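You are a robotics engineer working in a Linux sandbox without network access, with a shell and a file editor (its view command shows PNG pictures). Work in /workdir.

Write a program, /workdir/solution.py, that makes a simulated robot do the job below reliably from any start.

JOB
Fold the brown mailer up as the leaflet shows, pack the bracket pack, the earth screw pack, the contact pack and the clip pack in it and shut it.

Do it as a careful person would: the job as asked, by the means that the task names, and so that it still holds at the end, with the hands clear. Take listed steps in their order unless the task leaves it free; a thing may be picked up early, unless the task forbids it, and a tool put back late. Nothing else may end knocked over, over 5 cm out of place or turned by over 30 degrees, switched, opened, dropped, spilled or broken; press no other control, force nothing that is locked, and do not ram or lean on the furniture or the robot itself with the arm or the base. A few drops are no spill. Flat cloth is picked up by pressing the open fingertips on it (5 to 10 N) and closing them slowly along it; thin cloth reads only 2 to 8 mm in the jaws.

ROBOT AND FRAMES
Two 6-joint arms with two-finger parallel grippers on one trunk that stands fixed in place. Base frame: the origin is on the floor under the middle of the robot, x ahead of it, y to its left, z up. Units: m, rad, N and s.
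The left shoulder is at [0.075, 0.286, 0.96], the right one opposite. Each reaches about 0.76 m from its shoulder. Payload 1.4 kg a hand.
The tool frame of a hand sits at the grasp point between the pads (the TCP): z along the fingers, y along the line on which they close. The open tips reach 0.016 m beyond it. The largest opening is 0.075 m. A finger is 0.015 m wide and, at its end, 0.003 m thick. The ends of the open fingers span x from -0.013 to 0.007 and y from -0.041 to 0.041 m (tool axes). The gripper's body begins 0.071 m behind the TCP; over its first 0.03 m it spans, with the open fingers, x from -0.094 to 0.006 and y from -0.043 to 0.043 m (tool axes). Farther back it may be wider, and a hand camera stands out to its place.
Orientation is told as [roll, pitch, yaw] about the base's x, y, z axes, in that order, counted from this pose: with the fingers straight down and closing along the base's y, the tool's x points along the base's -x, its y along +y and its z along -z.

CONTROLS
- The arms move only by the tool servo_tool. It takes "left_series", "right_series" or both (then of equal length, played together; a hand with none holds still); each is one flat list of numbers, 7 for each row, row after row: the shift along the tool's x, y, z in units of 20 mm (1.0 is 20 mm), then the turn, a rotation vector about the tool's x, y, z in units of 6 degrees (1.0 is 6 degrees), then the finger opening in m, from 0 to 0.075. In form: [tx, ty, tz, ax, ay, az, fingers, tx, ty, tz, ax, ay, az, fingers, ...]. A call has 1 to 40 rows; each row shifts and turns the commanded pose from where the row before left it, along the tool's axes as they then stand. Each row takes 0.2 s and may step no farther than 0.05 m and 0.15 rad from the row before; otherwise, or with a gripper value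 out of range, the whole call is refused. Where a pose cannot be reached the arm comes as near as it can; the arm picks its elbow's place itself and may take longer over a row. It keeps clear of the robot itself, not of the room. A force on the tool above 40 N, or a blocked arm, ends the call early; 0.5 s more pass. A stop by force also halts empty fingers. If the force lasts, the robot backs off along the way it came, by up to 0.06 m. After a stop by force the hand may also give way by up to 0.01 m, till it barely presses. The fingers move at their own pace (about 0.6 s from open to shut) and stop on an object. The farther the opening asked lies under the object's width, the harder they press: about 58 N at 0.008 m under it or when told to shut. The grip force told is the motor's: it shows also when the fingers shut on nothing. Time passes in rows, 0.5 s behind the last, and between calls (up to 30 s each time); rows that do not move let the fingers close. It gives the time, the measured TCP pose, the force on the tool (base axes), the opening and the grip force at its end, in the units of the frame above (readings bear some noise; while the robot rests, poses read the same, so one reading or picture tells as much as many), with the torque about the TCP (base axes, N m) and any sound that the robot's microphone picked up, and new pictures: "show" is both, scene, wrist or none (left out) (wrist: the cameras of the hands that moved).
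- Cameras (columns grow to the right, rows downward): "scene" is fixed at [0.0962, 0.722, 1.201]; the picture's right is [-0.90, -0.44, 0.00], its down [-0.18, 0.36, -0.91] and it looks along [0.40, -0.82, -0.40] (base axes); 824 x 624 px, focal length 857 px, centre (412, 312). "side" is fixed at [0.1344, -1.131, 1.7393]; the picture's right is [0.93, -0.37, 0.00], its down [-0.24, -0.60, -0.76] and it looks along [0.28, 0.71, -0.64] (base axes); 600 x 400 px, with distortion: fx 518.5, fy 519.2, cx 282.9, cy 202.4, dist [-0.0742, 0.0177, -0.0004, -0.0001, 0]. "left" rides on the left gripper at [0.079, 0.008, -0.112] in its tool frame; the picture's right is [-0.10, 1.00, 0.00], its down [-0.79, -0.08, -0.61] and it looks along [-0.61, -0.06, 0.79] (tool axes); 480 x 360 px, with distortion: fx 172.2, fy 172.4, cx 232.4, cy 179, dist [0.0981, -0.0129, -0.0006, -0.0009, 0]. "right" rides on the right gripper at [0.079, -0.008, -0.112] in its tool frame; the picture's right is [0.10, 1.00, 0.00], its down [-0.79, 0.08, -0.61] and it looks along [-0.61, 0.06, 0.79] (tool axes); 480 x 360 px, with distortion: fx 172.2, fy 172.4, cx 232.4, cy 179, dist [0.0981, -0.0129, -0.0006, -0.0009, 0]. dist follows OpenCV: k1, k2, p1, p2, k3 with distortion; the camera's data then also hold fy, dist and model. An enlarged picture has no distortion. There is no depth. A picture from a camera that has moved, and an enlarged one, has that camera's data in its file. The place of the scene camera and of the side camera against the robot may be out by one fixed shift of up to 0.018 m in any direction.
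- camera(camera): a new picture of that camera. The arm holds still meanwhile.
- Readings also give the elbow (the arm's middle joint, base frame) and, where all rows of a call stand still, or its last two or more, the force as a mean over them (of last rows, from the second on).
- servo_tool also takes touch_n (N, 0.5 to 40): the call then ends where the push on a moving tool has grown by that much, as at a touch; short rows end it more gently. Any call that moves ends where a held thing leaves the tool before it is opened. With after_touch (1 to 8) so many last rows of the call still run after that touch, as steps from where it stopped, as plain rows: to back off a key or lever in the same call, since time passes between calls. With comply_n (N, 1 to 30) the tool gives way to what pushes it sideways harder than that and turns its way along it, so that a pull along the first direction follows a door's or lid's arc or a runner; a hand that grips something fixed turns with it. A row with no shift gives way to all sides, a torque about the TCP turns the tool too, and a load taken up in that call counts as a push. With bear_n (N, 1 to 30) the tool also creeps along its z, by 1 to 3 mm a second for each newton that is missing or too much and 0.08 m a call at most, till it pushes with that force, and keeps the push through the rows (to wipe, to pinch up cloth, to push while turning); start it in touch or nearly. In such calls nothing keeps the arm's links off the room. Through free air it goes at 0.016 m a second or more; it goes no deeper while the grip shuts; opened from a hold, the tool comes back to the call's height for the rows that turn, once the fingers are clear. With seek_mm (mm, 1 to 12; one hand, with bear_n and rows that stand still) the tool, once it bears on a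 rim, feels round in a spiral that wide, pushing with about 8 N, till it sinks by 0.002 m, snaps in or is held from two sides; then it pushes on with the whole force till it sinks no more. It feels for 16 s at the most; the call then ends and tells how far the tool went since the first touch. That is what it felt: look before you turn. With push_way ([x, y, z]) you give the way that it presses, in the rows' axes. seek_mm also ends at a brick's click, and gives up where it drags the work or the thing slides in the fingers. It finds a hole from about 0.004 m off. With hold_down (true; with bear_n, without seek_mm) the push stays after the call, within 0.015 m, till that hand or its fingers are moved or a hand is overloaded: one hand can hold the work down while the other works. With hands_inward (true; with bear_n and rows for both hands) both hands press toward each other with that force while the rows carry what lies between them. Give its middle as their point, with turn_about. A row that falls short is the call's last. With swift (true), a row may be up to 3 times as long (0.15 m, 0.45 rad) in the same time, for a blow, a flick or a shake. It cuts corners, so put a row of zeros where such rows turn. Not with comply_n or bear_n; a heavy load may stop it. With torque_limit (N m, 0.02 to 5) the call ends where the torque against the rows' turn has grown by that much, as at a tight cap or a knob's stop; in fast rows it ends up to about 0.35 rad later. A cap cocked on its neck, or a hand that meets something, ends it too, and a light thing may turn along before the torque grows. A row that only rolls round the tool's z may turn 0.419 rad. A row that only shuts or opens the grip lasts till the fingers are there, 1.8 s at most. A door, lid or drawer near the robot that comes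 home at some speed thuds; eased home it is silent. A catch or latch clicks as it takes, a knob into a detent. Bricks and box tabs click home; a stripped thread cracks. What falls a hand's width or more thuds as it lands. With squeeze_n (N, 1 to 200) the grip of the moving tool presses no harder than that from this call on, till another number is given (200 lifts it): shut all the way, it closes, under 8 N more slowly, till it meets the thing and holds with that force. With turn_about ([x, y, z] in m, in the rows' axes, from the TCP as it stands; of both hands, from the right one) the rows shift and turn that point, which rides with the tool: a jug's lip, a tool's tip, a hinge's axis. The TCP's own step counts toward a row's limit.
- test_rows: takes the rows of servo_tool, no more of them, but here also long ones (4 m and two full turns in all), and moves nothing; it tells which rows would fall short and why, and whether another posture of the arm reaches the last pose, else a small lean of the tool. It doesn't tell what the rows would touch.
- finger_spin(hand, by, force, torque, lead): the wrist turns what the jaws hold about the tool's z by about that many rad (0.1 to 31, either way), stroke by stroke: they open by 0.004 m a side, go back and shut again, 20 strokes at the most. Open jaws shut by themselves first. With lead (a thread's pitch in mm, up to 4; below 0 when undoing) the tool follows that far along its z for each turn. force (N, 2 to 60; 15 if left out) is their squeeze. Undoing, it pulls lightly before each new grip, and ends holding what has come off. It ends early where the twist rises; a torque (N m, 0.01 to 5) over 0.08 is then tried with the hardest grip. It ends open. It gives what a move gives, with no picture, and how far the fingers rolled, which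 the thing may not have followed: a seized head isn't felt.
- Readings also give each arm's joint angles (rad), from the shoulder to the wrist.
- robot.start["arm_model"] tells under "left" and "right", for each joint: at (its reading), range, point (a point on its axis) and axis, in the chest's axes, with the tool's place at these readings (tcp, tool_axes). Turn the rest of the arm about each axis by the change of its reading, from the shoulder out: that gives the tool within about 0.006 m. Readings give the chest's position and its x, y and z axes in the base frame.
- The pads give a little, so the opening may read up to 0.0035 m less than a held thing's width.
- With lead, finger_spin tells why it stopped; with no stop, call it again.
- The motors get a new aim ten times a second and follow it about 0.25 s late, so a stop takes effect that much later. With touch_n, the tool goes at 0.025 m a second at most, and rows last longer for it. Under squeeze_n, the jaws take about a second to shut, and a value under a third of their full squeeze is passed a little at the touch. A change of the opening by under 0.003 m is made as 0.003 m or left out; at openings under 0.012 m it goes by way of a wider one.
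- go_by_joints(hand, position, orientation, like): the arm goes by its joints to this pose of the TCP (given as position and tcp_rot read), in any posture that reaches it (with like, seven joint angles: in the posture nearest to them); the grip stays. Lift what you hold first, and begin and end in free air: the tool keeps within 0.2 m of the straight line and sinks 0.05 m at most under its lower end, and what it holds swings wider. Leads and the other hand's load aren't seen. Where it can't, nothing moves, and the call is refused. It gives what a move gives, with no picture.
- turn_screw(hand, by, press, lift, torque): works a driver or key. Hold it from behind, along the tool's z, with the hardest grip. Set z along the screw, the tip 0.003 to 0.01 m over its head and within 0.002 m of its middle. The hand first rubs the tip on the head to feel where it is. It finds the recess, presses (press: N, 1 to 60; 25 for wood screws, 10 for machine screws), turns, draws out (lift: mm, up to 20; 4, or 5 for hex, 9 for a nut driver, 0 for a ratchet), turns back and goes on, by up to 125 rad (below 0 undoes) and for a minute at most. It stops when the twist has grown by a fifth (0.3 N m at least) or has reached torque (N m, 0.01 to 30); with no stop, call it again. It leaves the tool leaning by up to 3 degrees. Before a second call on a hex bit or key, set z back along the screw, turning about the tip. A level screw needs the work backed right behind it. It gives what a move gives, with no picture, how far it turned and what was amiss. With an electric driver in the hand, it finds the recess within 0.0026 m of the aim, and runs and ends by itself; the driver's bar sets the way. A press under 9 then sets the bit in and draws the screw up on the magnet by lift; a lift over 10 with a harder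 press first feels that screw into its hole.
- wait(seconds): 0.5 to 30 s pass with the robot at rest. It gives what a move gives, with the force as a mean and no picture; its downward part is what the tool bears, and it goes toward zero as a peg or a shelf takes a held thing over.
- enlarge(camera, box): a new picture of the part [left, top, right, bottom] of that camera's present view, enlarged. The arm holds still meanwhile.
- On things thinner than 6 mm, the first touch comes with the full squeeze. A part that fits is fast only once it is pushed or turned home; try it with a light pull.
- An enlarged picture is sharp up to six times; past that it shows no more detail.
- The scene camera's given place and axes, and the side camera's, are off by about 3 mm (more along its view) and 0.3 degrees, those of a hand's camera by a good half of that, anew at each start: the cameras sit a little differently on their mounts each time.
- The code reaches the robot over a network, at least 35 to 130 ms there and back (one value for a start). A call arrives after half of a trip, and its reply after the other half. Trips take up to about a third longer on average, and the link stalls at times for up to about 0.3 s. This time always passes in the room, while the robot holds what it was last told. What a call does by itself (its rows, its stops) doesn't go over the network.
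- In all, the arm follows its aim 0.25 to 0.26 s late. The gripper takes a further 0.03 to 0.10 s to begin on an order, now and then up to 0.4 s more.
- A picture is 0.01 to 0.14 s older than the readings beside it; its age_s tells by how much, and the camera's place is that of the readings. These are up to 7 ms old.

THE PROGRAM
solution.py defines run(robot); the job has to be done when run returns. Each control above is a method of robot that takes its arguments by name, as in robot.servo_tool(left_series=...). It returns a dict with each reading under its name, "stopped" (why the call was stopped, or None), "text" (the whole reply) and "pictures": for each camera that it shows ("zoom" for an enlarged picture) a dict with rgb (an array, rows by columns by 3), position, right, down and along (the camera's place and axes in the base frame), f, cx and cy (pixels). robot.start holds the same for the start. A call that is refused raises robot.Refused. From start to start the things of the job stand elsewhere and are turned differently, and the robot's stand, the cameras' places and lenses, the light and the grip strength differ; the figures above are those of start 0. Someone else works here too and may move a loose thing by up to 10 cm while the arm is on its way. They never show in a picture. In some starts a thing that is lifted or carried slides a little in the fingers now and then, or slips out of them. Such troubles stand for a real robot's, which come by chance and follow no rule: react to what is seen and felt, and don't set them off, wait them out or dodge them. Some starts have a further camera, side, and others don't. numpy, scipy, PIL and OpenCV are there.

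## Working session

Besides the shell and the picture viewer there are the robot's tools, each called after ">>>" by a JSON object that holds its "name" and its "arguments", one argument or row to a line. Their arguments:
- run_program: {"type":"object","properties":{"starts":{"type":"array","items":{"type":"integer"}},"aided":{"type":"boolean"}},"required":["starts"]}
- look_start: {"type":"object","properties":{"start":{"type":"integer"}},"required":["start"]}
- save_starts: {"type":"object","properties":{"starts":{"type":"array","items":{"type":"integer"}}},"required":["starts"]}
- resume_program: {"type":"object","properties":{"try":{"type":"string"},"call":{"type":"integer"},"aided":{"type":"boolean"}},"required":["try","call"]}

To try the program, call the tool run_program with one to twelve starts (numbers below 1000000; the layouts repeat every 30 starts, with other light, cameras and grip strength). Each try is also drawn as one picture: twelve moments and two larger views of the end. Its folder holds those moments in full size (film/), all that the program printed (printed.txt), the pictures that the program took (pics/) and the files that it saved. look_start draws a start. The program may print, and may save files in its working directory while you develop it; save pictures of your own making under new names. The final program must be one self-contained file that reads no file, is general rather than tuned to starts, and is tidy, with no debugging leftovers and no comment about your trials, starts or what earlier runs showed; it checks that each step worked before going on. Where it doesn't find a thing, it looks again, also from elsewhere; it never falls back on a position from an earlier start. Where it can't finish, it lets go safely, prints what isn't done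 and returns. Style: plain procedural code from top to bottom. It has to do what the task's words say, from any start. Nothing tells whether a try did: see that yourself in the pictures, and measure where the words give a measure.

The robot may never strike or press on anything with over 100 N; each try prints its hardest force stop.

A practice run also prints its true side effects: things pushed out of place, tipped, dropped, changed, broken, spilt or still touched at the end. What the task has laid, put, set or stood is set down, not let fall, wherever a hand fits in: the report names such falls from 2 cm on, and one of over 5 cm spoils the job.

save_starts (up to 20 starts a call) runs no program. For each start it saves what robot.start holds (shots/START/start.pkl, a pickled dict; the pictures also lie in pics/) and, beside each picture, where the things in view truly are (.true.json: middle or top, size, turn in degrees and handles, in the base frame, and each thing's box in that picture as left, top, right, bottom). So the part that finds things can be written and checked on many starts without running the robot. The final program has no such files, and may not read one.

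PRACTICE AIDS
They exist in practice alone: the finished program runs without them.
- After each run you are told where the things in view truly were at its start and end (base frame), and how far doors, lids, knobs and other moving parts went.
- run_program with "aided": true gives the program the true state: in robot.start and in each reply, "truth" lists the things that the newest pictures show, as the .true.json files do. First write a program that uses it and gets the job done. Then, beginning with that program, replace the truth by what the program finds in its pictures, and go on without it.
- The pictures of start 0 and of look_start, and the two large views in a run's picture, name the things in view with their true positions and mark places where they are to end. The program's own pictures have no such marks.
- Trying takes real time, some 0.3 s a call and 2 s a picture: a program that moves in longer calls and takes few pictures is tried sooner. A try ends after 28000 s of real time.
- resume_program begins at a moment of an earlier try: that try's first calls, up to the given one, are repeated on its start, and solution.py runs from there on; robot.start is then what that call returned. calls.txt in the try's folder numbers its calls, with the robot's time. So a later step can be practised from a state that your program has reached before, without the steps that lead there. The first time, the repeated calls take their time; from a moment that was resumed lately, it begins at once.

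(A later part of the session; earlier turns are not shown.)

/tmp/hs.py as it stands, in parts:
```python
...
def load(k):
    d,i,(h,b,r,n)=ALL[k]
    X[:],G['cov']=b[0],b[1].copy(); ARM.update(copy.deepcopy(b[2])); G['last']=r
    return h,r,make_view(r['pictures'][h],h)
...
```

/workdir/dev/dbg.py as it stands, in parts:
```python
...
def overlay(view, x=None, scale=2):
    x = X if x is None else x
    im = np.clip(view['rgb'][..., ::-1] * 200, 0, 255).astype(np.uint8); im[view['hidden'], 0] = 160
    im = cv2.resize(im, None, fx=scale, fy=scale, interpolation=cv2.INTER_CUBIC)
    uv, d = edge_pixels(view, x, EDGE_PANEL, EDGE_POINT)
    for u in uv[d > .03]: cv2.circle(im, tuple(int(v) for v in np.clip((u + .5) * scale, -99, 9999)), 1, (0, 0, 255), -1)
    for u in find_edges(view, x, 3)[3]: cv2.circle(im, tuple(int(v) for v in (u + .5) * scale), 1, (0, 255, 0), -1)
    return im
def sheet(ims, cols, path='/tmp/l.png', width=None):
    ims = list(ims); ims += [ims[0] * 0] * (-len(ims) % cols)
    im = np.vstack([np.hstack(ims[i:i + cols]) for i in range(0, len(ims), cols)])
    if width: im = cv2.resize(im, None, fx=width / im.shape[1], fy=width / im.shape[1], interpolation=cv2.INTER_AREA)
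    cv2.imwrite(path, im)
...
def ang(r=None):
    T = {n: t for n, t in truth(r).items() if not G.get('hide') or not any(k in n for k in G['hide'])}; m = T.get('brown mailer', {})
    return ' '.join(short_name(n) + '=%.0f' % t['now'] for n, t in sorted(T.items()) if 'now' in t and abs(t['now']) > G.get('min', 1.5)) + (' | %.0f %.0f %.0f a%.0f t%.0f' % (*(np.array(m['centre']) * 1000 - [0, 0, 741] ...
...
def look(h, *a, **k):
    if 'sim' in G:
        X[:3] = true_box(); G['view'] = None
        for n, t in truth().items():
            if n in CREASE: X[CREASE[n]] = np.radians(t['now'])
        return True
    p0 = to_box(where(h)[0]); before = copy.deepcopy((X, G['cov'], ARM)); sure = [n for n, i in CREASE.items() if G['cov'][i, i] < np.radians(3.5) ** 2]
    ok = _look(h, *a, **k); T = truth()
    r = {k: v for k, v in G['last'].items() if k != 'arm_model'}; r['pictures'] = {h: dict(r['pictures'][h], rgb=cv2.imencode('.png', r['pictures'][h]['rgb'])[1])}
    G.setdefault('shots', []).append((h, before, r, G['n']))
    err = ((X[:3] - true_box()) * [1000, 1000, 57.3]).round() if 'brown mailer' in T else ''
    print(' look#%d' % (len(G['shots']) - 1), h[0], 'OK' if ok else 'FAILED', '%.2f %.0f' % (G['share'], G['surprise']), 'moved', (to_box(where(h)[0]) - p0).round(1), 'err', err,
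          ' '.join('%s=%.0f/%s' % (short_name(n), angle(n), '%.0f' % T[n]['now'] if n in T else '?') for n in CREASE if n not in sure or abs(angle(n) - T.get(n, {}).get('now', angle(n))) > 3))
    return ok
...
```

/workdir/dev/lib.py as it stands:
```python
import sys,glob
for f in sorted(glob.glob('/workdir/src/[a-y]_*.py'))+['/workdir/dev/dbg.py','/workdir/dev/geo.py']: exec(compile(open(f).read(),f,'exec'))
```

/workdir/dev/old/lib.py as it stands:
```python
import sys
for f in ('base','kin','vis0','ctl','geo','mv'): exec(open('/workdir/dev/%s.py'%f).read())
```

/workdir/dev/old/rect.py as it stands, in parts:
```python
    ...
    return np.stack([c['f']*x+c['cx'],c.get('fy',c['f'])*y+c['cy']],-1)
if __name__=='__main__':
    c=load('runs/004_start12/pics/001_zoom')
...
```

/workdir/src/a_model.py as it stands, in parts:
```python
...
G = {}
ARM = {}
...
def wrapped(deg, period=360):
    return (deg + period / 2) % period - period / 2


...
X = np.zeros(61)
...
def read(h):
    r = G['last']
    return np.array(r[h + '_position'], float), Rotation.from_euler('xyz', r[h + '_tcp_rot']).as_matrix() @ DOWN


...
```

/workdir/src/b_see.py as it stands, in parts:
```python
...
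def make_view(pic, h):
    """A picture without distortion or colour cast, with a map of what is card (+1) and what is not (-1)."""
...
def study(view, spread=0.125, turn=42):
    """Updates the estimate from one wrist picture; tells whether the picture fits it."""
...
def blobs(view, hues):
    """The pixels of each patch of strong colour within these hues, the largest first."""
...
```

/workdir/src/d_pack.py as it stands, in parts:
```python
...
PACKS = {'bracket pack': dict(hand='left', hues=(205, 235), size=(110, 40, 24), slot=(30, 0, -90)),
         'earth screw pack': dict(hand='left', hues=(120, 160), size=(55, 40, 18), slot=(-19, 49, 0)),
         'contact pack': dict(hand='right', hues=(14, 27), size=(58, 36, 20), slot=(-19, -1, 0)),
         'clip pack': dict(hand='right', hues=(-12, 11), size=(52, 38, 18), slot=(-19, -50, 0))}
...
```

>>> {"name": "run_program", "arguments": {
  "starts": [28,15],
  "aided": true
}}

```text
start 28: the program ran to its end; ended at 590 s after 299 calls; force stops 1, the hardest at 40 N; side effects: none; picture: runs/051_start28/film.png
truly, at the start (base frame, m): brown mailer middle [0.442, -0.031, 0.741], turned 136.0 degrees; bracket pack middle [0.358, 0.249, 0.752], turned 76.0 degrees; brown mailer inside top [0.439, -0.034, 0.743], turned 136.0 degrees; earth screw pack middle [0.465, 0.184, 0.749], turned -60.0 degrees; contact pack middle [0.433, -0.356, 0.75], turned 122.0 degrees; clip pack middle [0.488, -0.544, 0.749], turned 151.0 degrees; brown mailer right wall top middle [0.319, 0.086, 0.741], turned to 0.0 degrees (shut 90.0, open 0.0); brown mailer right inner wall middle [0.294, 0.11, 0.741], turned to 0.0 degrees (shut 90.0, open 0.0); brown mailer right back ear middle [0.286, -0.009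, 0.741], turned to 0.0 degrees (shut 90.0, open 0.0); brown mailer right outer wall middle [0.344, 0.062, 0.741], turned to 0.0 degrees (shut 90.0, open 0.0); brown mailer right lid wing middle [0.23, -0.086, 0.741], turned to 0.0 degrees (shut 90.0, open 0.0); brown mailer lid middle [0.315, -0.164, 0.741], turned to -0.0 degrees (shut 90.0, open 0.0); brown mailer right front ear middle [0.413, 0.123, 0.741], turned to -0.0 degrees (shut 90.0, open 0.0); brown mailer tuck flap middle [0.254, -0.228, 0.741], turned to -0.0 degrees (shut 90.0, open 0.0); brown mailer back wall middle [0.378, -0.098, 0.741], turned to -0.0 degrees (shut 90.0, open 0.0); brown mailer left lid wing middle [0.398, -0.245, 0.741], turned to 0.0 degrees (shut 90.0, open 0.0)
truly, at the end (base frame, m): brown mailer middle [0.475, 0.053, 0.742], turned -97.0 degrees; bracket pack middle [0.354, 0.337, 0.752], turned 0.0 degrees; brown mailer inside top [0.479, 0.053, 0.743], turned -97.0 degrees; earth screw pack middle [0.475, 0.419, 0.749], turned 2.0 degrees; contact pack middle [0.433, -0.356, 0.75], turned 122.0 degrees; clip pack middle [0.488, -0.544, 0.749], turned 151.0 degrees; brown mailer left front ear middle [0.422, 0.188, 0.771], turned to 0.0 degrees (shut 90.0, open 0.0); brown mailer left inner wall middle [0.498, 0.256, 0.741], turned to 0.0 degrees (shut 90.0, open 0.0); brown mailer left wall top middle [0.494, 0.222, 0.742], turned to -0.0 degrees (shut 90.0, open 0.0); brown mailer right inner wall middle [0.451, -0.15, 0.742], turned to 0.1 degrees (shut 90.0, open 0.0); brown mailer left outer wall middle [0.49, 0.187, 0.742], turned to 0.0 degrees (shut 90.0, open 0.0); brown mailer right front ear middle [0.392, -0.066, 0.771], turned to -0.0 degrees (shut 90.0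, open 0.0); brown mailer right wall top middle [0.455, -0.116, 0.742], turned to -0.0 degrees (shut 90.0, open 0.0); brown mailer front wall middle [0.407, 0.061, 0.772], turned to 76.9 degrees (shut 90.0, open 0.0); brown mailer right outer wall middle [0.459, -0.081, 0.742], turned to 0.0 degrees (shut 90.0, open 0.0); leaflet middle [0.684, -0.427, 0.883], turned -87.0 degrees
truly, parts that move: brown mailer right wall top turns from 90 (shut) to 0 (open) degrees: 0 at the start, -0.1 to 0.2 on the way, -0 at the end; brown mailer right inner wall turns from 90 (shut) to 0 (open) degrees: 0 at the start, 0 to 0.1 on the way, 0.1 at the end; brown mailer right back ear turns from 90 (shut) to 0 (open) degrees: 0 at the start, 0 to 0.2 on the way, 0 at the end; brown mailer right outer wall turns from 90 (shut) to 0 (open) degrees: 0 at the start, 0 to 0.2 on the way, 0 at the end; brown mailer right lid wing turns from 90 (shut) to 0 (open) degrees: 0 at the start, 0 to 0.1 on the way, 0.1 at the end; brown mailer lid turns from 90 (shut) to 0 (open) degrees: -0 at the start, -0 to -0 on the way, -0 at the end; brown mailer right front ear turns from 90 (shut) to 0 (open) degrees: -0 at the start, -0 to -0 on the way, -0 at the end; brown mailer tuck flap turns from 90 (shut) to 0 (open) degrees: -0 at the start, -0 to -0 on the way, 0 at the end
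-17.6  67.9   4.1] e [-1  2 -1] w43.7 fwa=105 | 436 43 0 a2 t0 
30 l [-17.   67.7   3.6] e [ 0  2 -2] w37.5 fwa=117 | 436 43 0 a2 t0 
39 l [-17.3  67.5   3.3] e [ 0  2 -3] w30.7 fwa=127 | 436 43 0 a2 t0  SHORT 5 TIGHT l4:0.05
open l [-18.3  66.9   5.5] e [-3  1  0] w74.4 fwa=83 | 436 43 0 a2 t0  SHORT 6 TIGHT l4:0.05
done l [-18.   64.5  89.7] e [-3  0 -2] w74.7 fwa=70 | 451 47 1 a-1 t0 
 look#42 l OK 0.90 9 moved [-20.7  -7.8   0.2] err [ 3.  1. -0.] fwa=70/70
MARK front 259 t=515 fwa=70 | 451 47 1 a-1 t0
 look#43 l OK 0.90 1 moved [ 0.4  0.1 -0.2] err [ 3.  1. -0.] 
above l [-15.7  65.7  71.3] e [-1  1 -1] w74.7 fwa=70 | 451 47 1 a-1 t0 
down l [-18.3  67.    4.7] e [-3  2  1] w74.4 fwa=70 | 451 47 0 a-1 t0 
squeeze l [-20.1  67.    4.1] e [1 2 0] w59.5 fwa=75 | 450 47 0 a-1 t0 
12 l [-17.1  67.6   4.1] e [ 0  2 -1] w53.0 fwa=90 | 450 47 0 a-1 t0 
21 l [-16.   67.5   3.9] e [ 1  2 -2] w46.2 fwa=104 | 450 47 0 a-1 t0 
30 l [-15.7  67.2   3.6] e [ 1  2 -3] w39.1 fwa=116 | 450 47 0 a-1 t0  TIGHT l4:0.12
39 l [-16.   67.3   3.5] e [ 1  2 -3] w32.5 fwa=126 | 450 47 0 a-1 t0  SHORT 12 TIGHT l4:0.05
40 l [-16.6  67.4   3.4] e [ 2  1 -3] w29.5 fwa=131 | 450 47 0 a-1 t0  SHORT 55 TIGHT l4:0.05
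open l [-17.5  66.8   5.6] e [-3  1  0] w74.7 fwa=83 | 450 47 0 a-1 t0  SHORT 55 TIGHT l4:0.05
done l [-15.3  64.3  90.5] e [ 0 -1 -1] w75.0 fwa=71 | 465 50 1 a-4 t0  TIGHT l4:0.05
 look#44 l OK 0.94 9 moved [-21.   -7.5   0.3] err [ 3.  2. -1.] fwa=70/71
MARK front 277 t=547 fwa=71 | 465 50 1 a-4 t0
 look#45 l OK 0.91 2 moved [ 0.5 -0.1 -0.2] err [ 3.  2. -0.] 
above l [-14.5  65.4  71.9] e [0 1 0] w75.0 fwa=71 | 465 50 1 a-4 t0 
down l [-19.2  67.4   4.4] e [-4  2  0] w74.7 fwa=71 | 465 50 0 a-4 t0 
squeeze l [-20.6  67.9   4. ] e [ 0  3 -1] w59.2 fwa=76 | 464 50 0 a-4 t0 
12 l [-17.8  68.1   4. ] e [-1  3 -1] w52.7 fwa=90 | 464 50 0 a-4 t0 
21 l [-17.   68.3   3.8] e [ 1  3 -2] w43.4 fwa=106 | 464 50 0 a-4 t0 
30 l [-16.5  68.2   3.8] e [ 2  2 -3] w36.6 fwa=118 | 464 50 0 a-4 t0  SHORT 27 TIGHT l4:0.05
39 l [-17.6  68.4   3.5] e [ 0  3 -2] w30.7 fwa=128 | 464 50 0 a-4 t0  SHORT 20 TIGHT l4:0.05
open l [-18.4  67.7   6.2] e [-4  1 -1] w74.4 fwa=81 | 464 50 0 a-4 t0  SHORT 20 TIGHT l4:0.05
done l [-15.1  65.2  91.8] e [0 0 0] w74.7 fwa=77 | 475 53 1 a-7 t0  SHORT 31 TIGHT l4:0.05
 look#46 l OK 0.92 6 moved [-14.6  -7.3   0.2] err [ 3.  2. -0.] fwa=76/77
MARK front 293 t=578 fwa=77 | 475 53 1 a-7 t0
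Stopped: the front wall does not stay up. Not done: folding the front wall

start 15: the program ran to its end; ended at 134 s after 80 calls; force stops 0; side effects: none; picture: runs/051_start15/film.png
truly, at the start (base frame, m): brown mailer middle [0.321, -0.01, 0.741], turned -97.0 degrees; bracket pack middle [0.215, 0.449, 0.752], turned -86.0 degrees; brown mailer inside top [0.325, -0.011, 0.743], turned -97.0 degrees; earth screw pack middle [0.39, 0.341, 0.749], turned 63.0 degrees; contact pack middle [0.346, -0.305, 0.75], turned -23.0 degrees; clip pack middle [0.22, -0.306, 0.749], turned 161.0 degrees; brown mailer left inner wall middle [0.347, 0.192, 0.741], turned to 0.0 degrees (shut 90.0, open 0.0); brown mailer left wall top middle [0.343, 0.158, 0.741], turned to 0.0 degrees (shut 90.0, open 0.0); brown mailer left outer wall middle [0.338, 0.123, 0.741], turned to 0.0 degrees (shut 90.0, open 0.0); brown mailer left front ear middle [0.246, 0.128, 0.741], turned to -0.0 degrees (shut 90.0, open 0.0); brown mailer left back ear middle [0.428, 0.104, 0.741], turned to 0.0 degrees (shut 90.0, open 0.0); brown mailer front wall middle [0.229, 0.001, 0.741], turned to 0.0 degrees (shut 90.0, open 0.0); brown mailer right front ear middle [0.214, -0.125, 0.741], turned to -0.0 degrees (shut 90.0, open 0.0); brown mailer right outer wall middle [0.304, -0.144, 0.741], turned to 0.0 degrees (shut 90.0, open 0.0); brown mailer right wall top middle [0.299, -0.179, 0.741], turned to 0.0 degrees (shut 90.0, open 0.0); brown mailer back wall middle [0.413, -0.022, 0.741], turned to -0.0 degrees (shut 90.0, open 0.0)
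truly, at the end (base frame, m): brown mailer middle [0.321, -0.01, 0.741], turned -97.0 degrees; bracket pack middle [0.215, 0.449, 0.752], turned -86.0 degrees; brown mailer inside top [0.325, -0.011, 0.743], turned -97.0 degrees; earth screw pack middle [0.39, 0.341, 0.749], turned 63.0 degrees; contact pack middle [0.346, -0.305, 0.75], turned -23.0 degrees; clip pack middle [0.22, -0.306, 0.749], turned 161.0 degrees; brown mailer right inner wall middle [0.295, -0.213, 0.741], turned to 0.0 degrees (shut 90.0, open 0.0); brown mailer left inner wall middle [0.347, 0.192, 0.741], turned to 0.0 degrees (shut 90.0, open 0.0); brown mailer right wall top middle [0.299, -0.179, 0.741], turned to 0.0 degrees (shut 90.0, open 0.0); brown mailer left wall top middle [0.343, 0.158, 0.741], turned to 0.0 degrees (shut 90.0, open 0.0); brown mailer right outer wall middle [0.304, -0.144, 0.741], turned to 0.0 degrees (shut 90.0, open 0.0); leaflet middle [0.605, -0.361, 0.883], turned -92.0 degrees; brown mailer left outer wall middle [0.338, 0.123, 0.741], turned to 0.0 degrees (shut 90.0, open 0.0); brown mailer left front ear middle [0.246, 0.128, 0.741], turned to -0.0 degrees (shut 90.0, open 0.0); brown mailer right back ear middle [0.396, -0.149, 0.741], turned to 0.0 degrees (shut 90.0, open 0.0); brown mailer right front ear middle [0.214, -0.125, 0.741], turned to -0.0 degrees (shut 90.0, open 0.0)
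truly, parts that move: brown mailer left inner wall turns from 90 (shut) to 0 (open) degrees: 0 at the start, 0 to 0 on the way, 0 at the end; brown mailer left wall top turns from 90 (shut) to 0 (open) degrees: 0 at the start, 0 to 0 on the way, 0 at the end; brown mailer left outer wall turns from 90 (shut) to 0 (open) degrees: 0 at the start, 0 to 0 on the way, 0 at the end; brown mailer left front ear turns from 90 (shut) to 0 (open) degrees: -0 at the start, -0 to -0 on the way, -0 at the end; brown mailer left back ear turns from 90 (shut) to 0 (open) degrees: 0 at the start, 0 to 0 on the way, 0 at the end; brown mailer front wall turns from 90 (shut) to 0 (open) degrees: 0 at the start, 0 to 0 on the way, 0 at the end; brown mailer right front ear turns from 90 (shut) to 0 (open) degrees: -0 at the start, -0 to -0 on the way, -0 at the end; brown mailer right outer wall turns from 90 (shut) to 0 (open) degrees: 0 at the start, 0 to 0 on the way, 0 at the end
10 0 a-7 t0  SHORT 3 TIGHT l4:0.16 r4:0.07
 look#13 r OK 0.96 8 moved [0.  1.2 0.8] err [-3.  2. -0.] 
 look#14 r OK 0.95 1 moved [-0.3 -0.3 -0.4] err [-3.  2. -0.] 
  pack clip pack 1.01 [  0.217  -0.305 -18.668] err [-3.  1.] 0
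 look#15 r OK 0.89 9 moved [ 0.6 -0.5 -0.2] err [-3.  3. -0.] 
clip pack (0, 30, 0) 0.00 [0. 0. 0.] r [-27.8 315.5  88.8] e [ 0 -1  0] w58.0  | 321 -10 0 a-7 t0  TIGHT r4:0.13
 look#16 r OK 0.95 4 moved [0.1 0.9 0.5] err [-4.  2. -0.] 
 look#17 r OK 0.95 1 moved [-0.6 -0.5 -0.5] err [-3.  2. -0.] 
  pack clip pack 1.01 [  0.217  -0.305 -18.209] err [-3.  1.] 1
 look#18 r OK 0.92 5 moved [ 0.5 -0.3  0. ] err [-4.  3. -0.] 
clip pack (0, 30, 0) 0.00 [0. 0. 0.] r [-29.1 314.2  90.1] e [-1  0  1] w58.0  | 321 -10 0 a-7 t0  TIGHT r4:0.13
 look#19 r OK 0.96 2 moved [-0.1  0.9  0.2] err [-4.  2. -0.] 
 look#20 r OK 0.95 1 moved [-0.4 -0.4 -0.4] err [-3.  2. -0.] 
  pack clip pack 1.01 [  0.217  -0.305 -18.545] err [-3.  1.] 0
 look#21 r OK 0.90 4 moved [ 0.3 -0.2  0. ] err [-4.  3. -0.] 
clip pack (0, 30, 0) 0.00 [0. 0. 0.] r [-28.7 314.2  88.9] e [0 0 0] w58.0  | 321 -10 0 a-7 t0  TIGHT r4:0.13
 look#22 r OK 0.96 1 moved [0.1 0.5 0.3] err [-4.  2. -0.] 
 look#23 r OK 0.96 0 moved [-0.4 -0.2 -0.3] err [-3.  2. -0.] 
  pack clip pack 1.01 [  0.217  -0.305 -18.6  ] err [-3.  1.] 0
 look#24 r OK 0.92 3 moved [ 0.2 -0.3  0. ] err [-3.  2. -0.] 
clip pack (0, 30, 0) 0.00 [0. 0. 0.] r [-28.1 315.1  89.4] e [ 1 -1  1] w58.0  | 321 -10 0 a-7 t0  TIGHT r4:0.13
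 look#25 r OK 0.97 2 moved [0.1 0.7 0.5] err [-3.  2. -0.] 
 look#26 r OK 0.95 0 moved [-0.4 -0.4 -0.5] err [-3.  2. -0.] 
  pack clip pack 1.01 [  0.218  -0.305 -18.684] err [-2.  1.] 0
 look#27 r OK 0.91 3 moved [ 0.1 -0.3  0. ] err [-3.  2. -0.] 
clip pack (0, 30, 0) 0.00 [0. 0. 0.] r [-28.7 315.3  89.1] e [ 0 -1  0] w58.0  | 321 -10 0 a-7 t0  TIGHT r4:0.13
 look#28 r OK 0.96 1 moved [-0.   0.8  0.3] err [-3.  2. -0.] 
 look#29 r OK 0.95 0 moved [-0.2 -0.4 -0.4] err [-3.  2. -0.] 
  pack clip pack 1.01 [  0.217  -0.305 -18.827] err [-3.  1.] 0
 look#30 r OK 0.91 2 moved [ 0.3 -0.2 -0. ] err [-3.  2. -0.] 
clip pack (0, 30, 0) 0.00 [0. 0. 0.] r [-28.8 315.2  89.2] e [ 0 -1  0] w58.0  | 321 -10 0 a-7 t0  TIGHT r4:0.13
 look#31 r OK 0.97 1 moved [0.  0.7 0.3] err [-3.  2. -0.] 
 look#32 r OK 0.94 0 moved [-0.4 -0.4 -0.4] err [-3.  2. -0.] 
  pack clip pack 1.01 [  0.218  -0.305 -18.304] err [-2.  1.] 1
Stopped: the clip pack could not be taken. Not done: making room, folding the front wall
```

```bash
cd /workdir; ls runs | tail -2; for s in 28 15; do echo "=== $s"; sed -n '/MARK survey/,$p' runs/051_start$s/printed.txt | cut -c1-200 | head -70; done
```

```text
051_start15
051_start28
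=== 28
MARK survey 31 t=59  | 442 -31 0 a226 t0
 look#12 l FAILED 0.47 2 moved [ 0.1  0.2 -0.2] err [3. 1. 0.] 
  pack bracket pack 1.01 [ 0.362  0.25  76.095] err [4. 1.] 0
bracket pack (0, -22, 0) 1.01 [0.0021 0.0013 0.6531] l [-118.8 -240.    98.2] e [1 0 1] w60.1  | 442 -31 0 a226 t0  SHORT 14 TIGHT l4:0.07 r4:0.07
lifted l [-146.6 -252.3   44.8] e [-1  0  0] w39.1  | 442 -31 0 a226 t0 
down l [-207.5 -317.7   12.8] e [ 2 -1  2] w39.1  | 442 -31 0 a226 t0  TIGHT l3:0.59
 look#13 l OK 0.87 5 moved [ 1.6 -0.  -0.1] err [2. 2. 1.] 
  pack earth screw pack 1.01 [  0.469   0.184 120.292] err [ 4. -0.] 0
earth screw pack (180, -22, 0) 1.01 [ 0.0003 -0.0013  0.9462] l [-180.  -154.    95.8] e [-2  2  4] w60.1  | 442 -31 0 a226 t0  TIGHT l3:0.57
lifted l [-170.4 -131.4   35.2] e [ 1 -2 -3] w39.4  | 442 -31 0 a226 t0 
down l [-350.8 -285.     7.6] e [-1 -1  3] w39.4  | 442 -31 0 a226 t0 
 look#14 l OK 0.93 1 moved [-0.9 -0.6  0.2] err [2. 1. 0.] 
1 {'left': (-95, -80), 'right': (270, 50)}
 look#15 l OK 0.97 1 moved [ 0.5  0.  -0.5] err [3. 1. 1.] 
dragged l [-230.8 -140.4    2.9] e [-1  1  0] w0.0  | 478 79 1 a226 t0 
dragged r [144.3   9.8   2.8] e [8 4 0] w0.0  | 478 79 1 a226 t0 
 look#16 l OK 0.93 4 moved [-15.5  -6.7   1. ] err [4. 1. 0.] 
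1 {'left': (-95, -20), 'right': (210, -60)}
 look#17 l OK 0.95 1 moved [-0.1  0.1 -0. ] err [4. 1. 0.] 
dragged l [ -16.1 -166.6    5.6] e [-4  5  2] w0.0  | 448 120 1 a269 t0  SHORT 5 TIGHT l3:0.36 l4:0.04
dragged r [153.8 -84.7   2.1] e [ 0 -3 -1] w0.0  | 448 120 1 a269 t0 
 look#18 l OK 0.94 8 moved [ 35.5 -23.1   0. ] err [ 2.  1. -0.] 
1 {'left': (-95, 80), 'right': (95, -80)}
 look#19 l OK 0.96 3 moved [ 0.5 -3.   0.3] err [ 4.  1. -0.] 
dragged l [ -87.7 -102.9    3.9] e [-7 19  1] w0.0  | 421 107 1 a-60 t0  SHORT 2 TIGHT l3:0.44 l4:0.04
dragged r [141.7  19.4   2.4] e [-3 -1 -1] w0.0  | 421 107 1 a-60 t0 
 look#20 l OK 0.88 1 moved [ 21.3 -66.3  -0.3] err [2. 0. 0.] 
1 {'left': (-30, 140), 'right': (30, -140)}
 look#21 l OK 0.94 2 moved [ 0.5 -3.3 -0. ] err [5. 2. 0.] 
dragged l [-106.6  -32.3    5.7] e [10  8  3] w0.0  | 382 74 1 a-10 t0  SHORT 2 TIGHT l3:0.34 l4:0.04 r4:0.12
dragged r [161.1 100.6   2.4] e [-1  3 -1] w0.0  | 382 74 1 a-10 t0 
 look#22 l OK 0.89 5 moved [ -8.9 -28.6  -0.6] err [ 5. -0. -0.] 
1 {'left': (0, 200), 'right': (0, -200)}
 look#23 l OK 0.91 2 moved [ 2.7 -2.5  0.4] err [ 3.  2. -0.] 
dragged l [-45.1 133.5   5.2] e [4 2 2] w0.0  | 397 36 1 a7 t0 
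dragged r [103.  229.2   1.9] e [-6  6 -1] w0.0  | 397 36 1 a7 t0 
 look#24 l OK 0.93 2 moved [ -6.2 -17.3  -0.7] err [4. 1. 0.] 
1 {'left': (0, 200), 'right': (0, -200)}
 look#25 l OK 0.92 1 moved [ 2.  -1.3  0. ] err [3. 2. 0.] 
dragged l [-16.8 182.6   4.5] e [2 2 2] w0.3  | 401 24 1 a11 t0 
dragged r [ 18.7 215.8   1.6] e [-4  1 -1] w0.0  | 401 24 1 a11 t0 
 look#26 l OK 0.93 1 moved [-4.1 -5.1 -0.1] err [ 4.  1. -1.] 
MARK prepare 122 t=266  | 401 24 1 a12 t0
 look#27 l OK 0.88 5 moved [ 0.8  0.2 -0.7] err [ 4.  1. -1.] 
above l [-55.5  63.8  12.7] e [0 0 1] w75.0  | 401 24 1 a12 t0 
down l [-55.6  68.    5.7] e [-2  2  2] w74.7  | 401 24 1 a12 t0 
squeeze l [-60.3  69.5   2.6] e [-5  4  0] w67.6  | 399 24 1 a12 t0 
6 l [-58.5  70.1   2.8] e [-6  4 -1] w67.3 fwa=9 | 399 24 0 a12 t0 
15 l [-56.6  67.9   4.9] e [-4  2  1] w66.0 fwa=19 | 399 24 0 a12 t0 
24 l [-62.1  67.5   4.5] e [-5  2 -1] w57.0 fwa=5 | 399 24 1 a12 t0 
33 l [-61.7  67.9   3.5] e [-6  2 -3] w49.3 fwa=5 | 398 24 1 a12 t0 
open l [-62.6  67.8   5.1] e [-8  2  1] w73.5 fwa=5 | 398 24 1 a12 t0 
done l [-50.8  63.5  94.5] e [ 3 -1  2] w74.1 fwa=6 | 399 25 1 a12 t0 
 look#28 l OK 0.96 3 moved [ 0.6 -1.6  0.9] err [ 5.  1. -1.] fwa=17/6
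MARK front 139 t=297 fwa=6 | 399 25 1 a12 t0
 look#29 l OK 0.85 5 moved [ 1.  -0.  -0.1] err [ 5.  1. -1.] fwa=13/6
above l [-52.9  64.4  28.8] e [-1 -1 -1] w74.1 fwa=6 | 399 25 1 a12 t0 
down l [-55.1  68.2   6.2] e [-4  3  2] w73.8 fwa=6 | 399 25 1 a12 t0 
squeeze l [-57.   69.3   4.1] e [-4  5  0] w68.8 fwa=6 | 399 25 1 a12 t0 
9 l [-56.3  69.2   4.1] e [-5  4  0] w66.7 fwa=16 | 399 25 1 a12 t0 
18 l [-53.6  67.5   5.9] e [-3  2  2] w66.0 fwa=26 | 399 25 1 a12 t0 
27 l [-55.   67.4   5.9] e [-3  2  1] w62.9 fwa=36 | 399 25 1 a12 t0 
36 l [-59.   66.3   8.1] e [0 0 0] w59.5 fwa=33 | 401 25 1 a12 t0  STOP stopped in row 3 (left hand): the force on the tool passed its limit at 40 N (the readings are from after the stop); the command
open l [-58.   67.3   5.6] e [-6  2  1] w73.5 fwa=13 | 401 25 1 a12 t0 
 resync l True [ 5. -0. -1.]
done l [-52.9  64.   89.7] e [-2 -1 -3] w74.1 fwa=13 | 401 25 1 a11 t0 
 look#30 l OK 0.94 2 moved [-2.9 -0.4 -0.3] err [4. 1. 0.] fwa=20/13
MARK front 158 t=328 fwa=13 | 401 25 1 a11 t0
 look#31 l OK 0.90 4 moved [ 0.2  0.  -0.1] err [4. 1. 0.] fwa=18/13
above l [-50.3  65.3  33.4] e [ 0  1 -1] w74.1 fwa=13 | 401 25 1 a11 t0 
=== 15
MARK survey 31 t=53  | 321 -10 0 a-7 t0
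 look#12 r OK 0.88 20 moved [ 2.2 -0.9 -1.9] err [-3.  3. -0.] 
clip pack (0, 30, 0) 0.00 [0. 0. 0.] r [-27.1 317.5  85.8] e [-1  1 -1] w58.0  | 321 -10 0 a-7 t0  SHORT 3 TIGHT l4:0.16 r4:0.07
 look#13 r OK 0.96 8 moved [0.  1.2 0.8] err [-3.  2. -0.] 
 look#14 r OK 0.95 1 moved [-0.3 -0.3 -0.4] err [-3.  2. -0.] 
  pack clip pack 1.01 [  0.217  -0.305 -18.668] err [-3.  1.] 0
 look#15 r OK 0.89 9 moved [ 0.6 -0.5 -0.2] err [-3.  3. -0.] 
clip pack (0, 30, 0) 0.00 [0. 0. 0.] r [-27.8 315.5  88.8] e [ 0 -1  0] w58.0  | 321 -10 0 a-7 t0  TIGHT r4:0.13
 look#16 r OK 0.95 4 moved [0.1 0.9 0.5] err [-4.  2. -0.] 
 look#17 r OK 0.95 1 moved [-0.6 -0.5 -0.5] err [-3.  2. -0.] 
  pack clip pack 1.01 [  0.217  -0.305 -18.209] err [-3.  1.] 1
 look#18 r OK 0.92 5 moved [ 0.5 -0.3  0. ] err [-4.  3. -0.] 
clip pack (0, 30, 0) 0.00 [0. 0. 0.] r [-29.1 314.2  90.1] e [-1  0  1] w58.0  | 321 -10 0 a-7 t0  TIGHT r4:0.13
 look#19 r OK 0.96 2 moved [-0.1  0.9  0.2] err [-4.  2. -0.] 
 look#20 r OK 0.95 1 moved [-0.4 -0.4 -0.4] err [-3.  2. -0.] 
  pack clip pack 1.01 [  0.217  -0.305 -18.545] err [-3.  1.] 0
 look#21 r OK 0.90 4 moved [ 0.3 -0.2  0. ] err [-4.  3. -0.] 
clip pack (0, 30, 0) 0.00 [0. 0. 0.] r [-28.7 314.2  88.9] e [0 0 0] w58.0  | 321 -10 0 a-7 t0  TIGHT r4:0.13
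 look#22 r OK 0.96 1 moved [0.1 0.5 0.3] err [-4.  2. -0.] 
 look#23 r OK 0.96 0 moved [-0.4 -0.2 -0.3] err [-3.  2. -0.] 
  pack clip pack 1.01 [  0.217  -0.305 -18.6  ] err [-3.  1.] 0
 look#24 r OK 0.92 3 moved [ 0.2 -0.3  0. ] err [-3.  2. -0.] 
clip pack (0, 30, 0) 0.00 [0. 0. 0.] r [-28.1 315.1  89.4] e [ 1 -1  1] w58.0  | 321 -10 0 a-7 t0  TIGHT r4:0.13
 look#25 r OK 0.97 2 moved [0.1 0.7 0.5] err [-3.  2. -0.] 
 look#26 r OK 0.95 0 moved [-0.4 -0.4 -0.5] err [-3.  2. -0.] 
  pack clip pack 1.01 [  0.218  -0.305 -18.684] err [-2.  1.] 0
 look#27 r OK 0.91 3 moved [ 0.1 -0.3  0. ] err [-3.  2. -0.] 
clip pack (0, 30, 0) 0.00 [0. 0. 0.] r [-28.7 315.3  89.1] e [ 0 -1  0] w58.0  | 321 -10 0 a-7 t0  TIGHT r4:0.13
 look#28 r OK 0.96 1 moved [-0.   0.8  0.3] err [-3.  2. -0.] 
 look#29 r OK 0.95 0 moved [-0.2 -0.4 -0.4] err [-3.  2. -0.] 
  pack clip pack 1.01 [  0.217  -0.305 -18.827] err [-3.  1.] 0
 look#30 r OK 0.91 2 moved [ 0.3 -0.2 -0. ] err [-3.  2. -0.] 
clip pack (0, 30, 0) 0.00 [0. 0. 0.] r [-28.8 315.2  89.2] e [ 0 -1  0] w58.0  | 321 -10 0 a-7 t0  TIGHT r4:0.13
 look#31 r OK 0.97 1 moved [0.  0.7 0.3] err [-3.  2. -0.] 
 look#32 r OK 0.94 0 moved [-0.4 -0.4 -0.4] err [-3.  2. -0.] 
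  pack clip pack 1.01 [  0.218  -0.305 -18.304] err [-2.  1.] 1
Stopped: the clip pack could not be taken. Not done: making room, folding the front wall
```

```bash
cd /workdir; sed -n '/look#31/,/look#42/p' runs/051_start28/printed.txt | cut -c1-150 | grep -v "^above\|^down"; ls -la --time-style=full-iso runs/051_start28 runs/051_start15 | grep -E "printed|calls|shots"; cat /tmp/shots.py
```

```text
 look#31 l OK 0.90 4 moved [ 0.2  0.  -0.1] err [4. 1. 0.] fwa=18/13
squeeze l [-56.   71.8   2.7] e [-4  7 -1] w69.4 fwa=13 | 401 25 1 a11 t0 
9 l [-55.3  71.    4. ] e [-5  5  0] w66.7 fwa=24 | 401 25 1 a11 t0 
18 l [-55.   69.4   5.4] e [-4  4  1] w63.2 fwa=34 | 401 25 1 a11 t0 
27 l [-57.5  69.5   5.2] e [-6  4  0] w58.6 fwa=41 | 403 25 1 a11 t0 
36 l [-56.5  69.5   4.4] e [-7  4  0] w58.6 fwa=50 | 403 25 1 a11 t0 
44 l [-55.7  69.5   3.6] e [-6  4  0] w58.6 fwa=58 | 403 25 1 a11 t0 
44 l [-55.8  69.5   3.7] e [-6  4  0] w58.6 fwa=58 | 403 25 1 a11 t0 
open l [-57.1  69.5   5.4] e [-6  4  0] w73.2 fwa=30 | 403 25 1 a11 t0 
done l [-50.3  65.4  90.5] e [ 0  0 -1] w73.8 fwa=29 | 403 25 1 a11 t0 
 look#32 l OK 0.95 2 moved [-1.6  0.5 -0. ] err [4. 1. 0.] fwa=30/29
MARK front 176 t=360 fwa=29 | 403 25 1 a11 t0
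 look#33 l OK 0.91 3 moved [ 0.8  0.5 -0.5] err [4. 0. 0.] 
squeeze l [-53.2  71.4   4.4] e [0 7 0] w59.2 fwa=38 | 403 25 1 a11 t0 
11 l [-50.4  70.6   4.9] e [-2  5  0] w51.5 fwa=58 | 403 25 0 a11 t0 
20 l [-49.1  70.3   4.8] e [-1  5 -1] w43.7 fwa=74 | 403 25 0 a11 t0 
29 l [-48.5  69.8   4.3] e [-1  4 -2] w37.2 fwa=89 | 403 25 0 a11 t0 
38 l [-48.7  69.8   3.8] e [ 0  4 -4] w27.0 fwa=107 | 403 25 0 a11 t0 
44 l [-49.2  70.    2.8] e [-1  4 -4] w18.0 fwa=120 | 403 25 0 a11 t0 
44 l [-49.5  69.8   3.3] e [-2  5 -4] w10.5 fwa=128 | 403 25 0 a11 t0 
open l [-50.6  69.9   5.4] e [-4  4  1] w74.4 fwa=73 | 403 25 1 a11 t0 
done l [-46.3  65.2  89.8] e [-1  0 -2] w75.0 fwa=73 | 403 25 1 a11 t0 
 look#34 l OK 0.93 3 moved [-0.6 -0.7  0.4] err [4. 1. 0.] fwa=71/73
MARK front 194 t=393 fwa=73 | 403 25 1 a11 t0
 look#35 l OK 0.92 2 moved [ 0.5  0.1 -0.2] err [4. 1. 0.] 
squeeze l [-20.7  70.3   4.7] e [1 5 0] w59.5 fwa=75 | 402 25 0 a11 t0 
12 l [-17.7  70.    4.5] e [0 4 0] w53.0 fwa=91 | 402 25 0 a11 t0 
21 l [-16.5  69.7   4.5] e [ 0  4 -1] w46.5 fwa=104 | 402 25 0 a11 t0 
30 l [-16.2  69.9   4. ] e [ 1  4 -2] w39.1 fwa=116 | 402 25 0 a11 t0 
39 l [-16.2  69.5   3.5] e [ 1  4 -3] w31.3 fwa=130 | 402 25 0 a11 t0 
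open l [-17.5  69.4   5.4] e [-2  4  1] w74.4 fwa=86 | 402 25 0 a11 t0 
done l [-13.5  65.6  91. ] e [ 2  1 -1] w74.7 fwa=72 | 413 31 0 a9 t0 
 look#36 l OK 0.95 6 moved [-15.7  -7.1   0.3] err [ 3.  1. -1.] fwa=71/72
MARK front 210 t=424 fwa=72 | 413 31 0 a9 t0
 look#37 l OK 0.90 2 moved [ 0.   0.2 -0.4] err [ 3.  1. -1.] 
squeeze l [-21.1  69.5   4.3] e [0 5 0] w61.7 fwa=73 | 412 31 0 a9 t0 
12 l [-18.2  69.5   4.5] e [-1  4 -1] w55.2 fwa=87 | 412 31 0 a9 t0 
21 l [-16.9  68.9   4.2] e [ 0  3 -1] w48.7 fwa=101 | 412 31 0 a9 t0 
30 l [-16.4  69.    3.5] e [ 1  3 -3] w41.5 fwa=114 | 412 31 0 a9 t0 
39 l [-16.3  68.7   3.1] e [ 1  3 -4] w33.8 fwa=126 | 412 31 0 a9 t0 
40 l [-16.5  68.9   3. ] e [-1  3 -2] w30.1 fwa=130 | 412 31 0 a9 t0 
open l [-17.7  68.6   5.2] e [-2  3  1] w74.7 fwa=85 | 412 31 0 a9 t0 
done l [-14.9  65.2  90.6] e [ 0  0 -1] w75.0 fwa=70 | 424 37 1 a6 t0 
 look#38 l OK 0.94 7 moved [-18.   -8.6   0.5] err [ 3.  1. -1.] fwa=70/70
MARK front 227 t=454 fwa=70 | 424 37 1 a6 t0
 look#39 l OK 0.92 2 moved [ 0.5  0.  -0.4] err [ 3.  1. -1.] 
squeeze l [-20.9  69.1   4.4] e [1 4 0] w58.9 fwa=75 | 423 37 0 a6 t0 
12 l [-18.5  68.9   4.4] e [ 0  3 -1] w50.2 fwa=92 | 423 37 0 a6 t0 
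21 l [-17.3  68.7   4.3] e [ 0  3 -1] w43.4 fwa=105 | 423 37 0 a6 t0 
30 l [-16.9  68.5   3.9] e [ 1  3 -3] w34.4 fwa=120 | 423 37 0 a6 t0 
39 l [-16.9  68.5   3. ] e [-1  3 -2] w30.7 fwa=129 | 423 37 0 a6 t0  TIGHT l4:0.08
open l [-18.2  68.3   5.8] e [-2  3  1] w74.4 fwa=84 | 423 37 0 a6 t0  TIGHT l4:0.08
done l [-14.5  64.6  91.5] e [1 0 0] w74.7 fwa=69 | 437 43 1 a2 t0 
 look#40 l OK 0.93 9 moved [-20.4  -8.7   0.4] err [ 3.  1. -0.] fwa=69/69
MARK front 243 t=484 fwa=69 | 437 43 1 a2 t0
 look#41 l OK 0.92 2 moved [ 0.8 -0.1 -0.4] err [3. 1. 0.] 
squeeze l [-21.2  68.4   4.2] e [0 4 0] w58.9 fwa=74 | 436 43 0 a2 t0 
12 l [-18.9  67.9   4.6] e [-1  2 -1] w50.2 fwa=91 | 436 43 0 a2 t0 
21 l [-17.6  67.9   4.1] e [-1  2 -1] w43.7 fwa=105 | 436 43 0 a2 t0 
30 l [-17.   67.7   3.6] e [ 0  2 -2] w37.5 fwa=117 | 436 43 0 a2 t0 
39 l [-17.3  67.5   3.3] e [ 0  2 -3] w30.7 fwa=127 | 436 43 0 a2 t0  SHORT 5 TIGHT l4:0.05
open l [-18.3  66.9   5.5] e [-3  1  0] w74.4 fwa=83 | 436 43 0 a2 t0  SHORT 6 TIGHT l4:0.05
done l [-18.   64.5  89.7] e [-3  0 -2] w74.7 fwa=70 | 451 47 1 a-1 t0 
 look#42 l OK 0.90 9 moved [-20.7  -7.8   0.2] err [ 3.  1. -0.] fwa=70/70
-rw-r--r--  1 agent agent    1560 1970-01-01 00:00:00.000000000 +0000 calls.txt
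-rw-r--r--  1 agent agent    3534 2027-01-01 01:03:35.246022401 +0000 printed.txt
-rw-r--r--  1 agent agent 8392384 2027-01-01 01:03:35.262022401 +0000 shots.pkl
-rw-r--r--  1 agent agent     6472 1970-01-01 00:00:00.000000000 +0000 calls.txt
-rw-r--r--  1 agent agent    12844 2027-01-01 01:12:00.650043718 +0000 printed.txt
-rw-r--r--  1 agent agent 11884232 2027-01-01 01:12:00.670043719 +0000 shots.pkl
exec(open('/workdir/dev/lib.py').read())
ALL=[]
for d in sorted(glob.glob('/workdir/runs/0[2-9]*')):
    try: S=pickle.load(open(d+'/shots.pkl','rb'))
    except Exception as e: continue
    for i,s in enumerate(S): ALL.append((d[-11:],i,s))
```

```bash
cd /workdir; cat > /tmp/sh.py <<'EOF'
# sh.py RUN_START i j k ... : overlay of stored looks
exec(open('/workdir/dev/lib.py').read())
class Rb: pass
def load_shot(S,i):
    h,before,r,n=S[i]; r=dict(r); r['pictures']={h:dict(r['pictures'][h],rgb=cv2.imdecode(r['pictures'][h]['rgb'],1))}
    X[:]=before[0]; G['cov']=before[1].copy(); ARM.update(copy.deepcopy(before[2])); G['last']=r
    G['view']=make_view(r['pictures'][h],h); return h,G['view']
def shots(tag): return pickle.load(open(glob.glob('/workdir/runs/%s/shots.pkl'%tag.replace('_','_start'))[0],'rb'))
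if __name__=='__main__' and len(sys.argv)>2:
    ims=[]; S=None
    for a in sys.argv[1:]:
        if '_' in a: S=shots(a); continue
        h,v=load_shot(S,int(a)); ok=study(v); print(a,h,ok,G['share'],G['surprise'],ang())
        im=overlay(v,scale=2 if len(sys.argv)<5 else 1.5); cv2.putText(im,a,(5,20),0,.7,(0,255,255),2); ims.append(im)
    sheet(ims,2)
EOF
python /tmp/sh.py 051_15 12 051_28 12
```

```text
12 right True 0.8793103448275862 19.616340555024934  | 321 -10 0 a-7 t0
12 left False 0.48333333333333334 0.013655222689094231  | 442 -31 0 a226 t0
```

View /tmp/l.png

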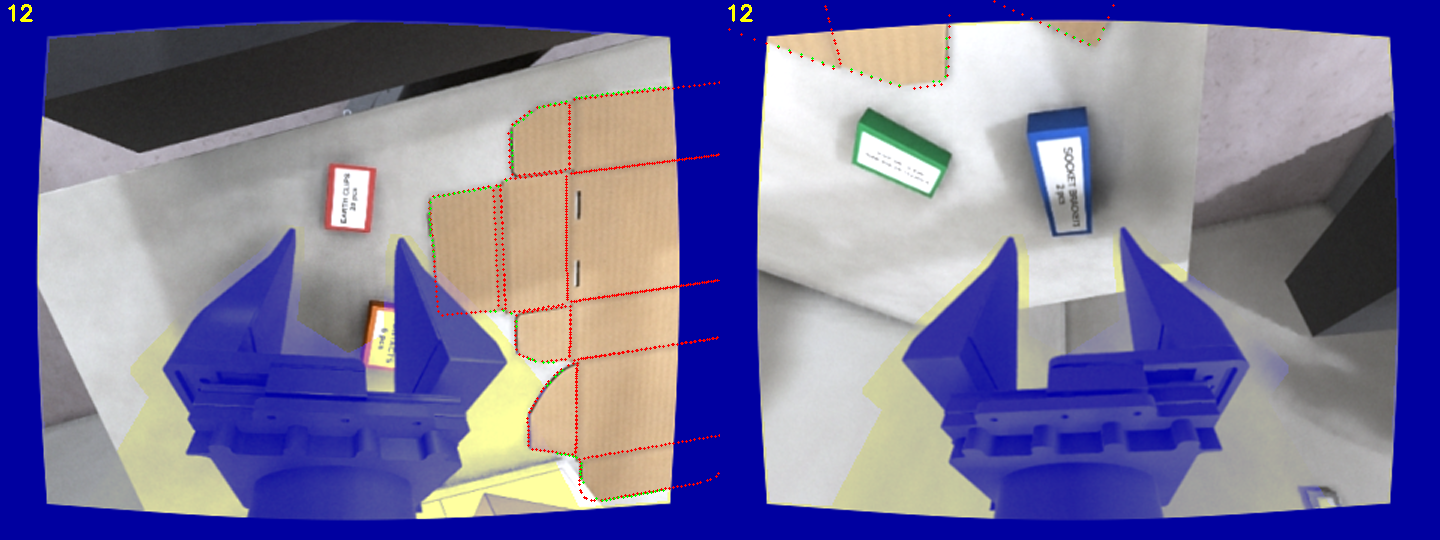

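```bash
cd /workdir; cat > /tmp/a.py <<'EOF'
import sys; sys.argv=sys.argv[:1]
exec(open('/tmp/sh.py').read())
S=shots('051_15'); h,v=load_shot(S,12); study(v)
hs=v['hsv'][108:156,214:254]
for y in (2,4,6,20,40,44): print(y,' '.join('%d/%.2f'%(wrapped(a),b) for a,b,c in hs[y,2:38:2]))
print([len(b) for b in blobs(v,PACKS['clip pack']['hues'])])
print(v['hsv'][150,400],v['hsv'][205,250],v['hsv'][220,246])
EOF
python /tmp/a.py; cat /tmp/col.py; cat /tmp/t0.py
```

```text
2 -32/0.02 0/0.16 0/0.44 0/0.52 1/0.48 1/0.47 1/0.46 1/0.42 1/0.39 0/0.36 0/0.32 0/0.27 0/0.24 0/0.21 -2/0.16 -2/0.13 -1/0.10 -2/0.05
4 -18/0.02 -2/0.23 0/0.52 0/0.50 -2/0.26 -3/0.21 -2/0.23 -2/0.27 -1/0.30 0/0.34 0/0.37 0/0.39 0/0.42 0/0.44 0/0.43 0/0.44 0/0.43 0/0.25
6 -33/0.03 -1/0.26 0/0.54 0/0.42 -14/0.10 -79/0.03 -76/0.03 -60/0.03 -37/0.05 -30/0.06 -23/0.07 -16/0.09 -14/0.11 -11/0.14 -6/0.18 0/0.40 0/0.58 0/0.36
20 0/0.11 1/0.46 0/0.55 -4/0.27 -52/0.03 -131/0.04 -137/0.04 -137/0.04 -137/0.04 -137/0.05 -138/0.04 -140/0.05 -139/0.04 -107/0.03 -10/0.14 0/0.47 0/0.46 -2/0.14
40 2/0.36 0/0.56 -1/0.34 -25/0.07 -87/0.03 -109/0.03 -99/0.03 -117/0.02 -134/0.04 -133/0.04 -134/0.04 -140/0.04 -126/0.03 -12/0.13 0/0.50 0/0.49 0/0.17 0/0.02
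44 1/0.20 1/0.39 1/0.43 0/0.43 0/0.44 0/0.44 0/0.42 0/0.42 0/0.37 0/0.33 0/0.30 -1/0.28 -2/0.27 -1/0.34 0/0.56 0/0.44 -4/0.12 -11/0.01
[]
[32.2206  0.326   1.0149] [23.7592  0.6633  1.0722] [24.6747  0.7137  1.0006]
exec(open('/workdir/dev/lib.py').read())
import json
class Rb: pass
def start(s):
    r=Rb(); r.start=pickle.load(open('/workdir/shots/%d/start.pkl'%s,'rb')); begin(r); return r.start
def things(s,cam='*'):
    return {t['name']:t for f in glob.glob('/workdir/shots/%d/pics/*%s.true.json'%(s,cam)) for t in json.load(open(f))['things']}
if __name__=='__main__':
  im=np.zeros((700,1400,3),np.uint8)
  for s in list(range(32)):
    st=start(s)
    for h in HANDS:
        v=make_view(st['pictures'][h],h); c=cv2.GaussianBlur(v['rgb'],(0,0),.8)[::2,::2].reshape(-1,3); c=c[c.max(1)>.12]
        hsv=cv2.cvtColor(c[None].astype(np.float32),cv2.COLOR_RGB2HSV)[0]
        u=(((hsv[:,0]+40)%360)/300*1399).astype(int).clip(0,1399); w=((1-hsv[:,1])*699).astype(int).clip(0,699)
        im[w,u]=np.clip(c[:,::-1]/c.max(1)[:,None]*255,0,255)
  for d in range(-40,260,20): cv2.putText(im,str(d),(int((d+40)/300*1399),12),0,.4,(255,255,255)); im[::5,int((d+40)/300*1399)]=128
  for q in np.arange(0,1,.1): im[int((1-q)*699),::5]=128; cv2.putText(im,'%.1f'%q,(0,int((1-q)*699)),0,.4,(255,255,255))
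  cv2.imwrite('/tmp/l.png',im)
exec(open('/tmp/col.py').read().split("if __name__")[0])
import time
HUES={'bracket pack':(205,235),'earth screw pack':(120,160),'contact pack':(14,27.5),'clip pack':(-12,11)}
for s in map(int,sys.argv[1:]):
    st=start(s); T=things(s); m=T['brown mailer']; tb=np.array([*m['centre'][:2],np.radians((m['yaw']+270)%360-180)])
    for h in HANDS:
        t0=time.time(); v=make_view(st['pictures'][h],h)
        if h=='left' or not ok: search(v,.25,177)
        ok=study(v)
        out=''
        for n in PACKS:
            for b in blobs(v,HUES[n]):
                p,mis,cl=fit_block(v,b,PACKS[n][1]); t=T[n]
                d=(p[:2]-X[:2])@rz(np.degrees(X[2]))[:2,:2]-(t['centre'][:2]-tb[:2])@rz(np.degrees(tb[2]))[:2,:2]
                out+=' %s(%.0f,%.0f,%.0f m%.1f c%.1f)'%(n[:2],*d*1000,(p[2]-t['yaw']-np.degrees(X[2]-tb[2])+90)%180-90,mis,cl)
        print(s,h[0],int(ok),'%.2f %3.0f'%(G['share'],G['surprise']),((X[:3]-tb)*[1000,1000,57.3]).round(),'F%.3f'%table_front(v),'%.1fs'%(time.time()-t0),out)
```

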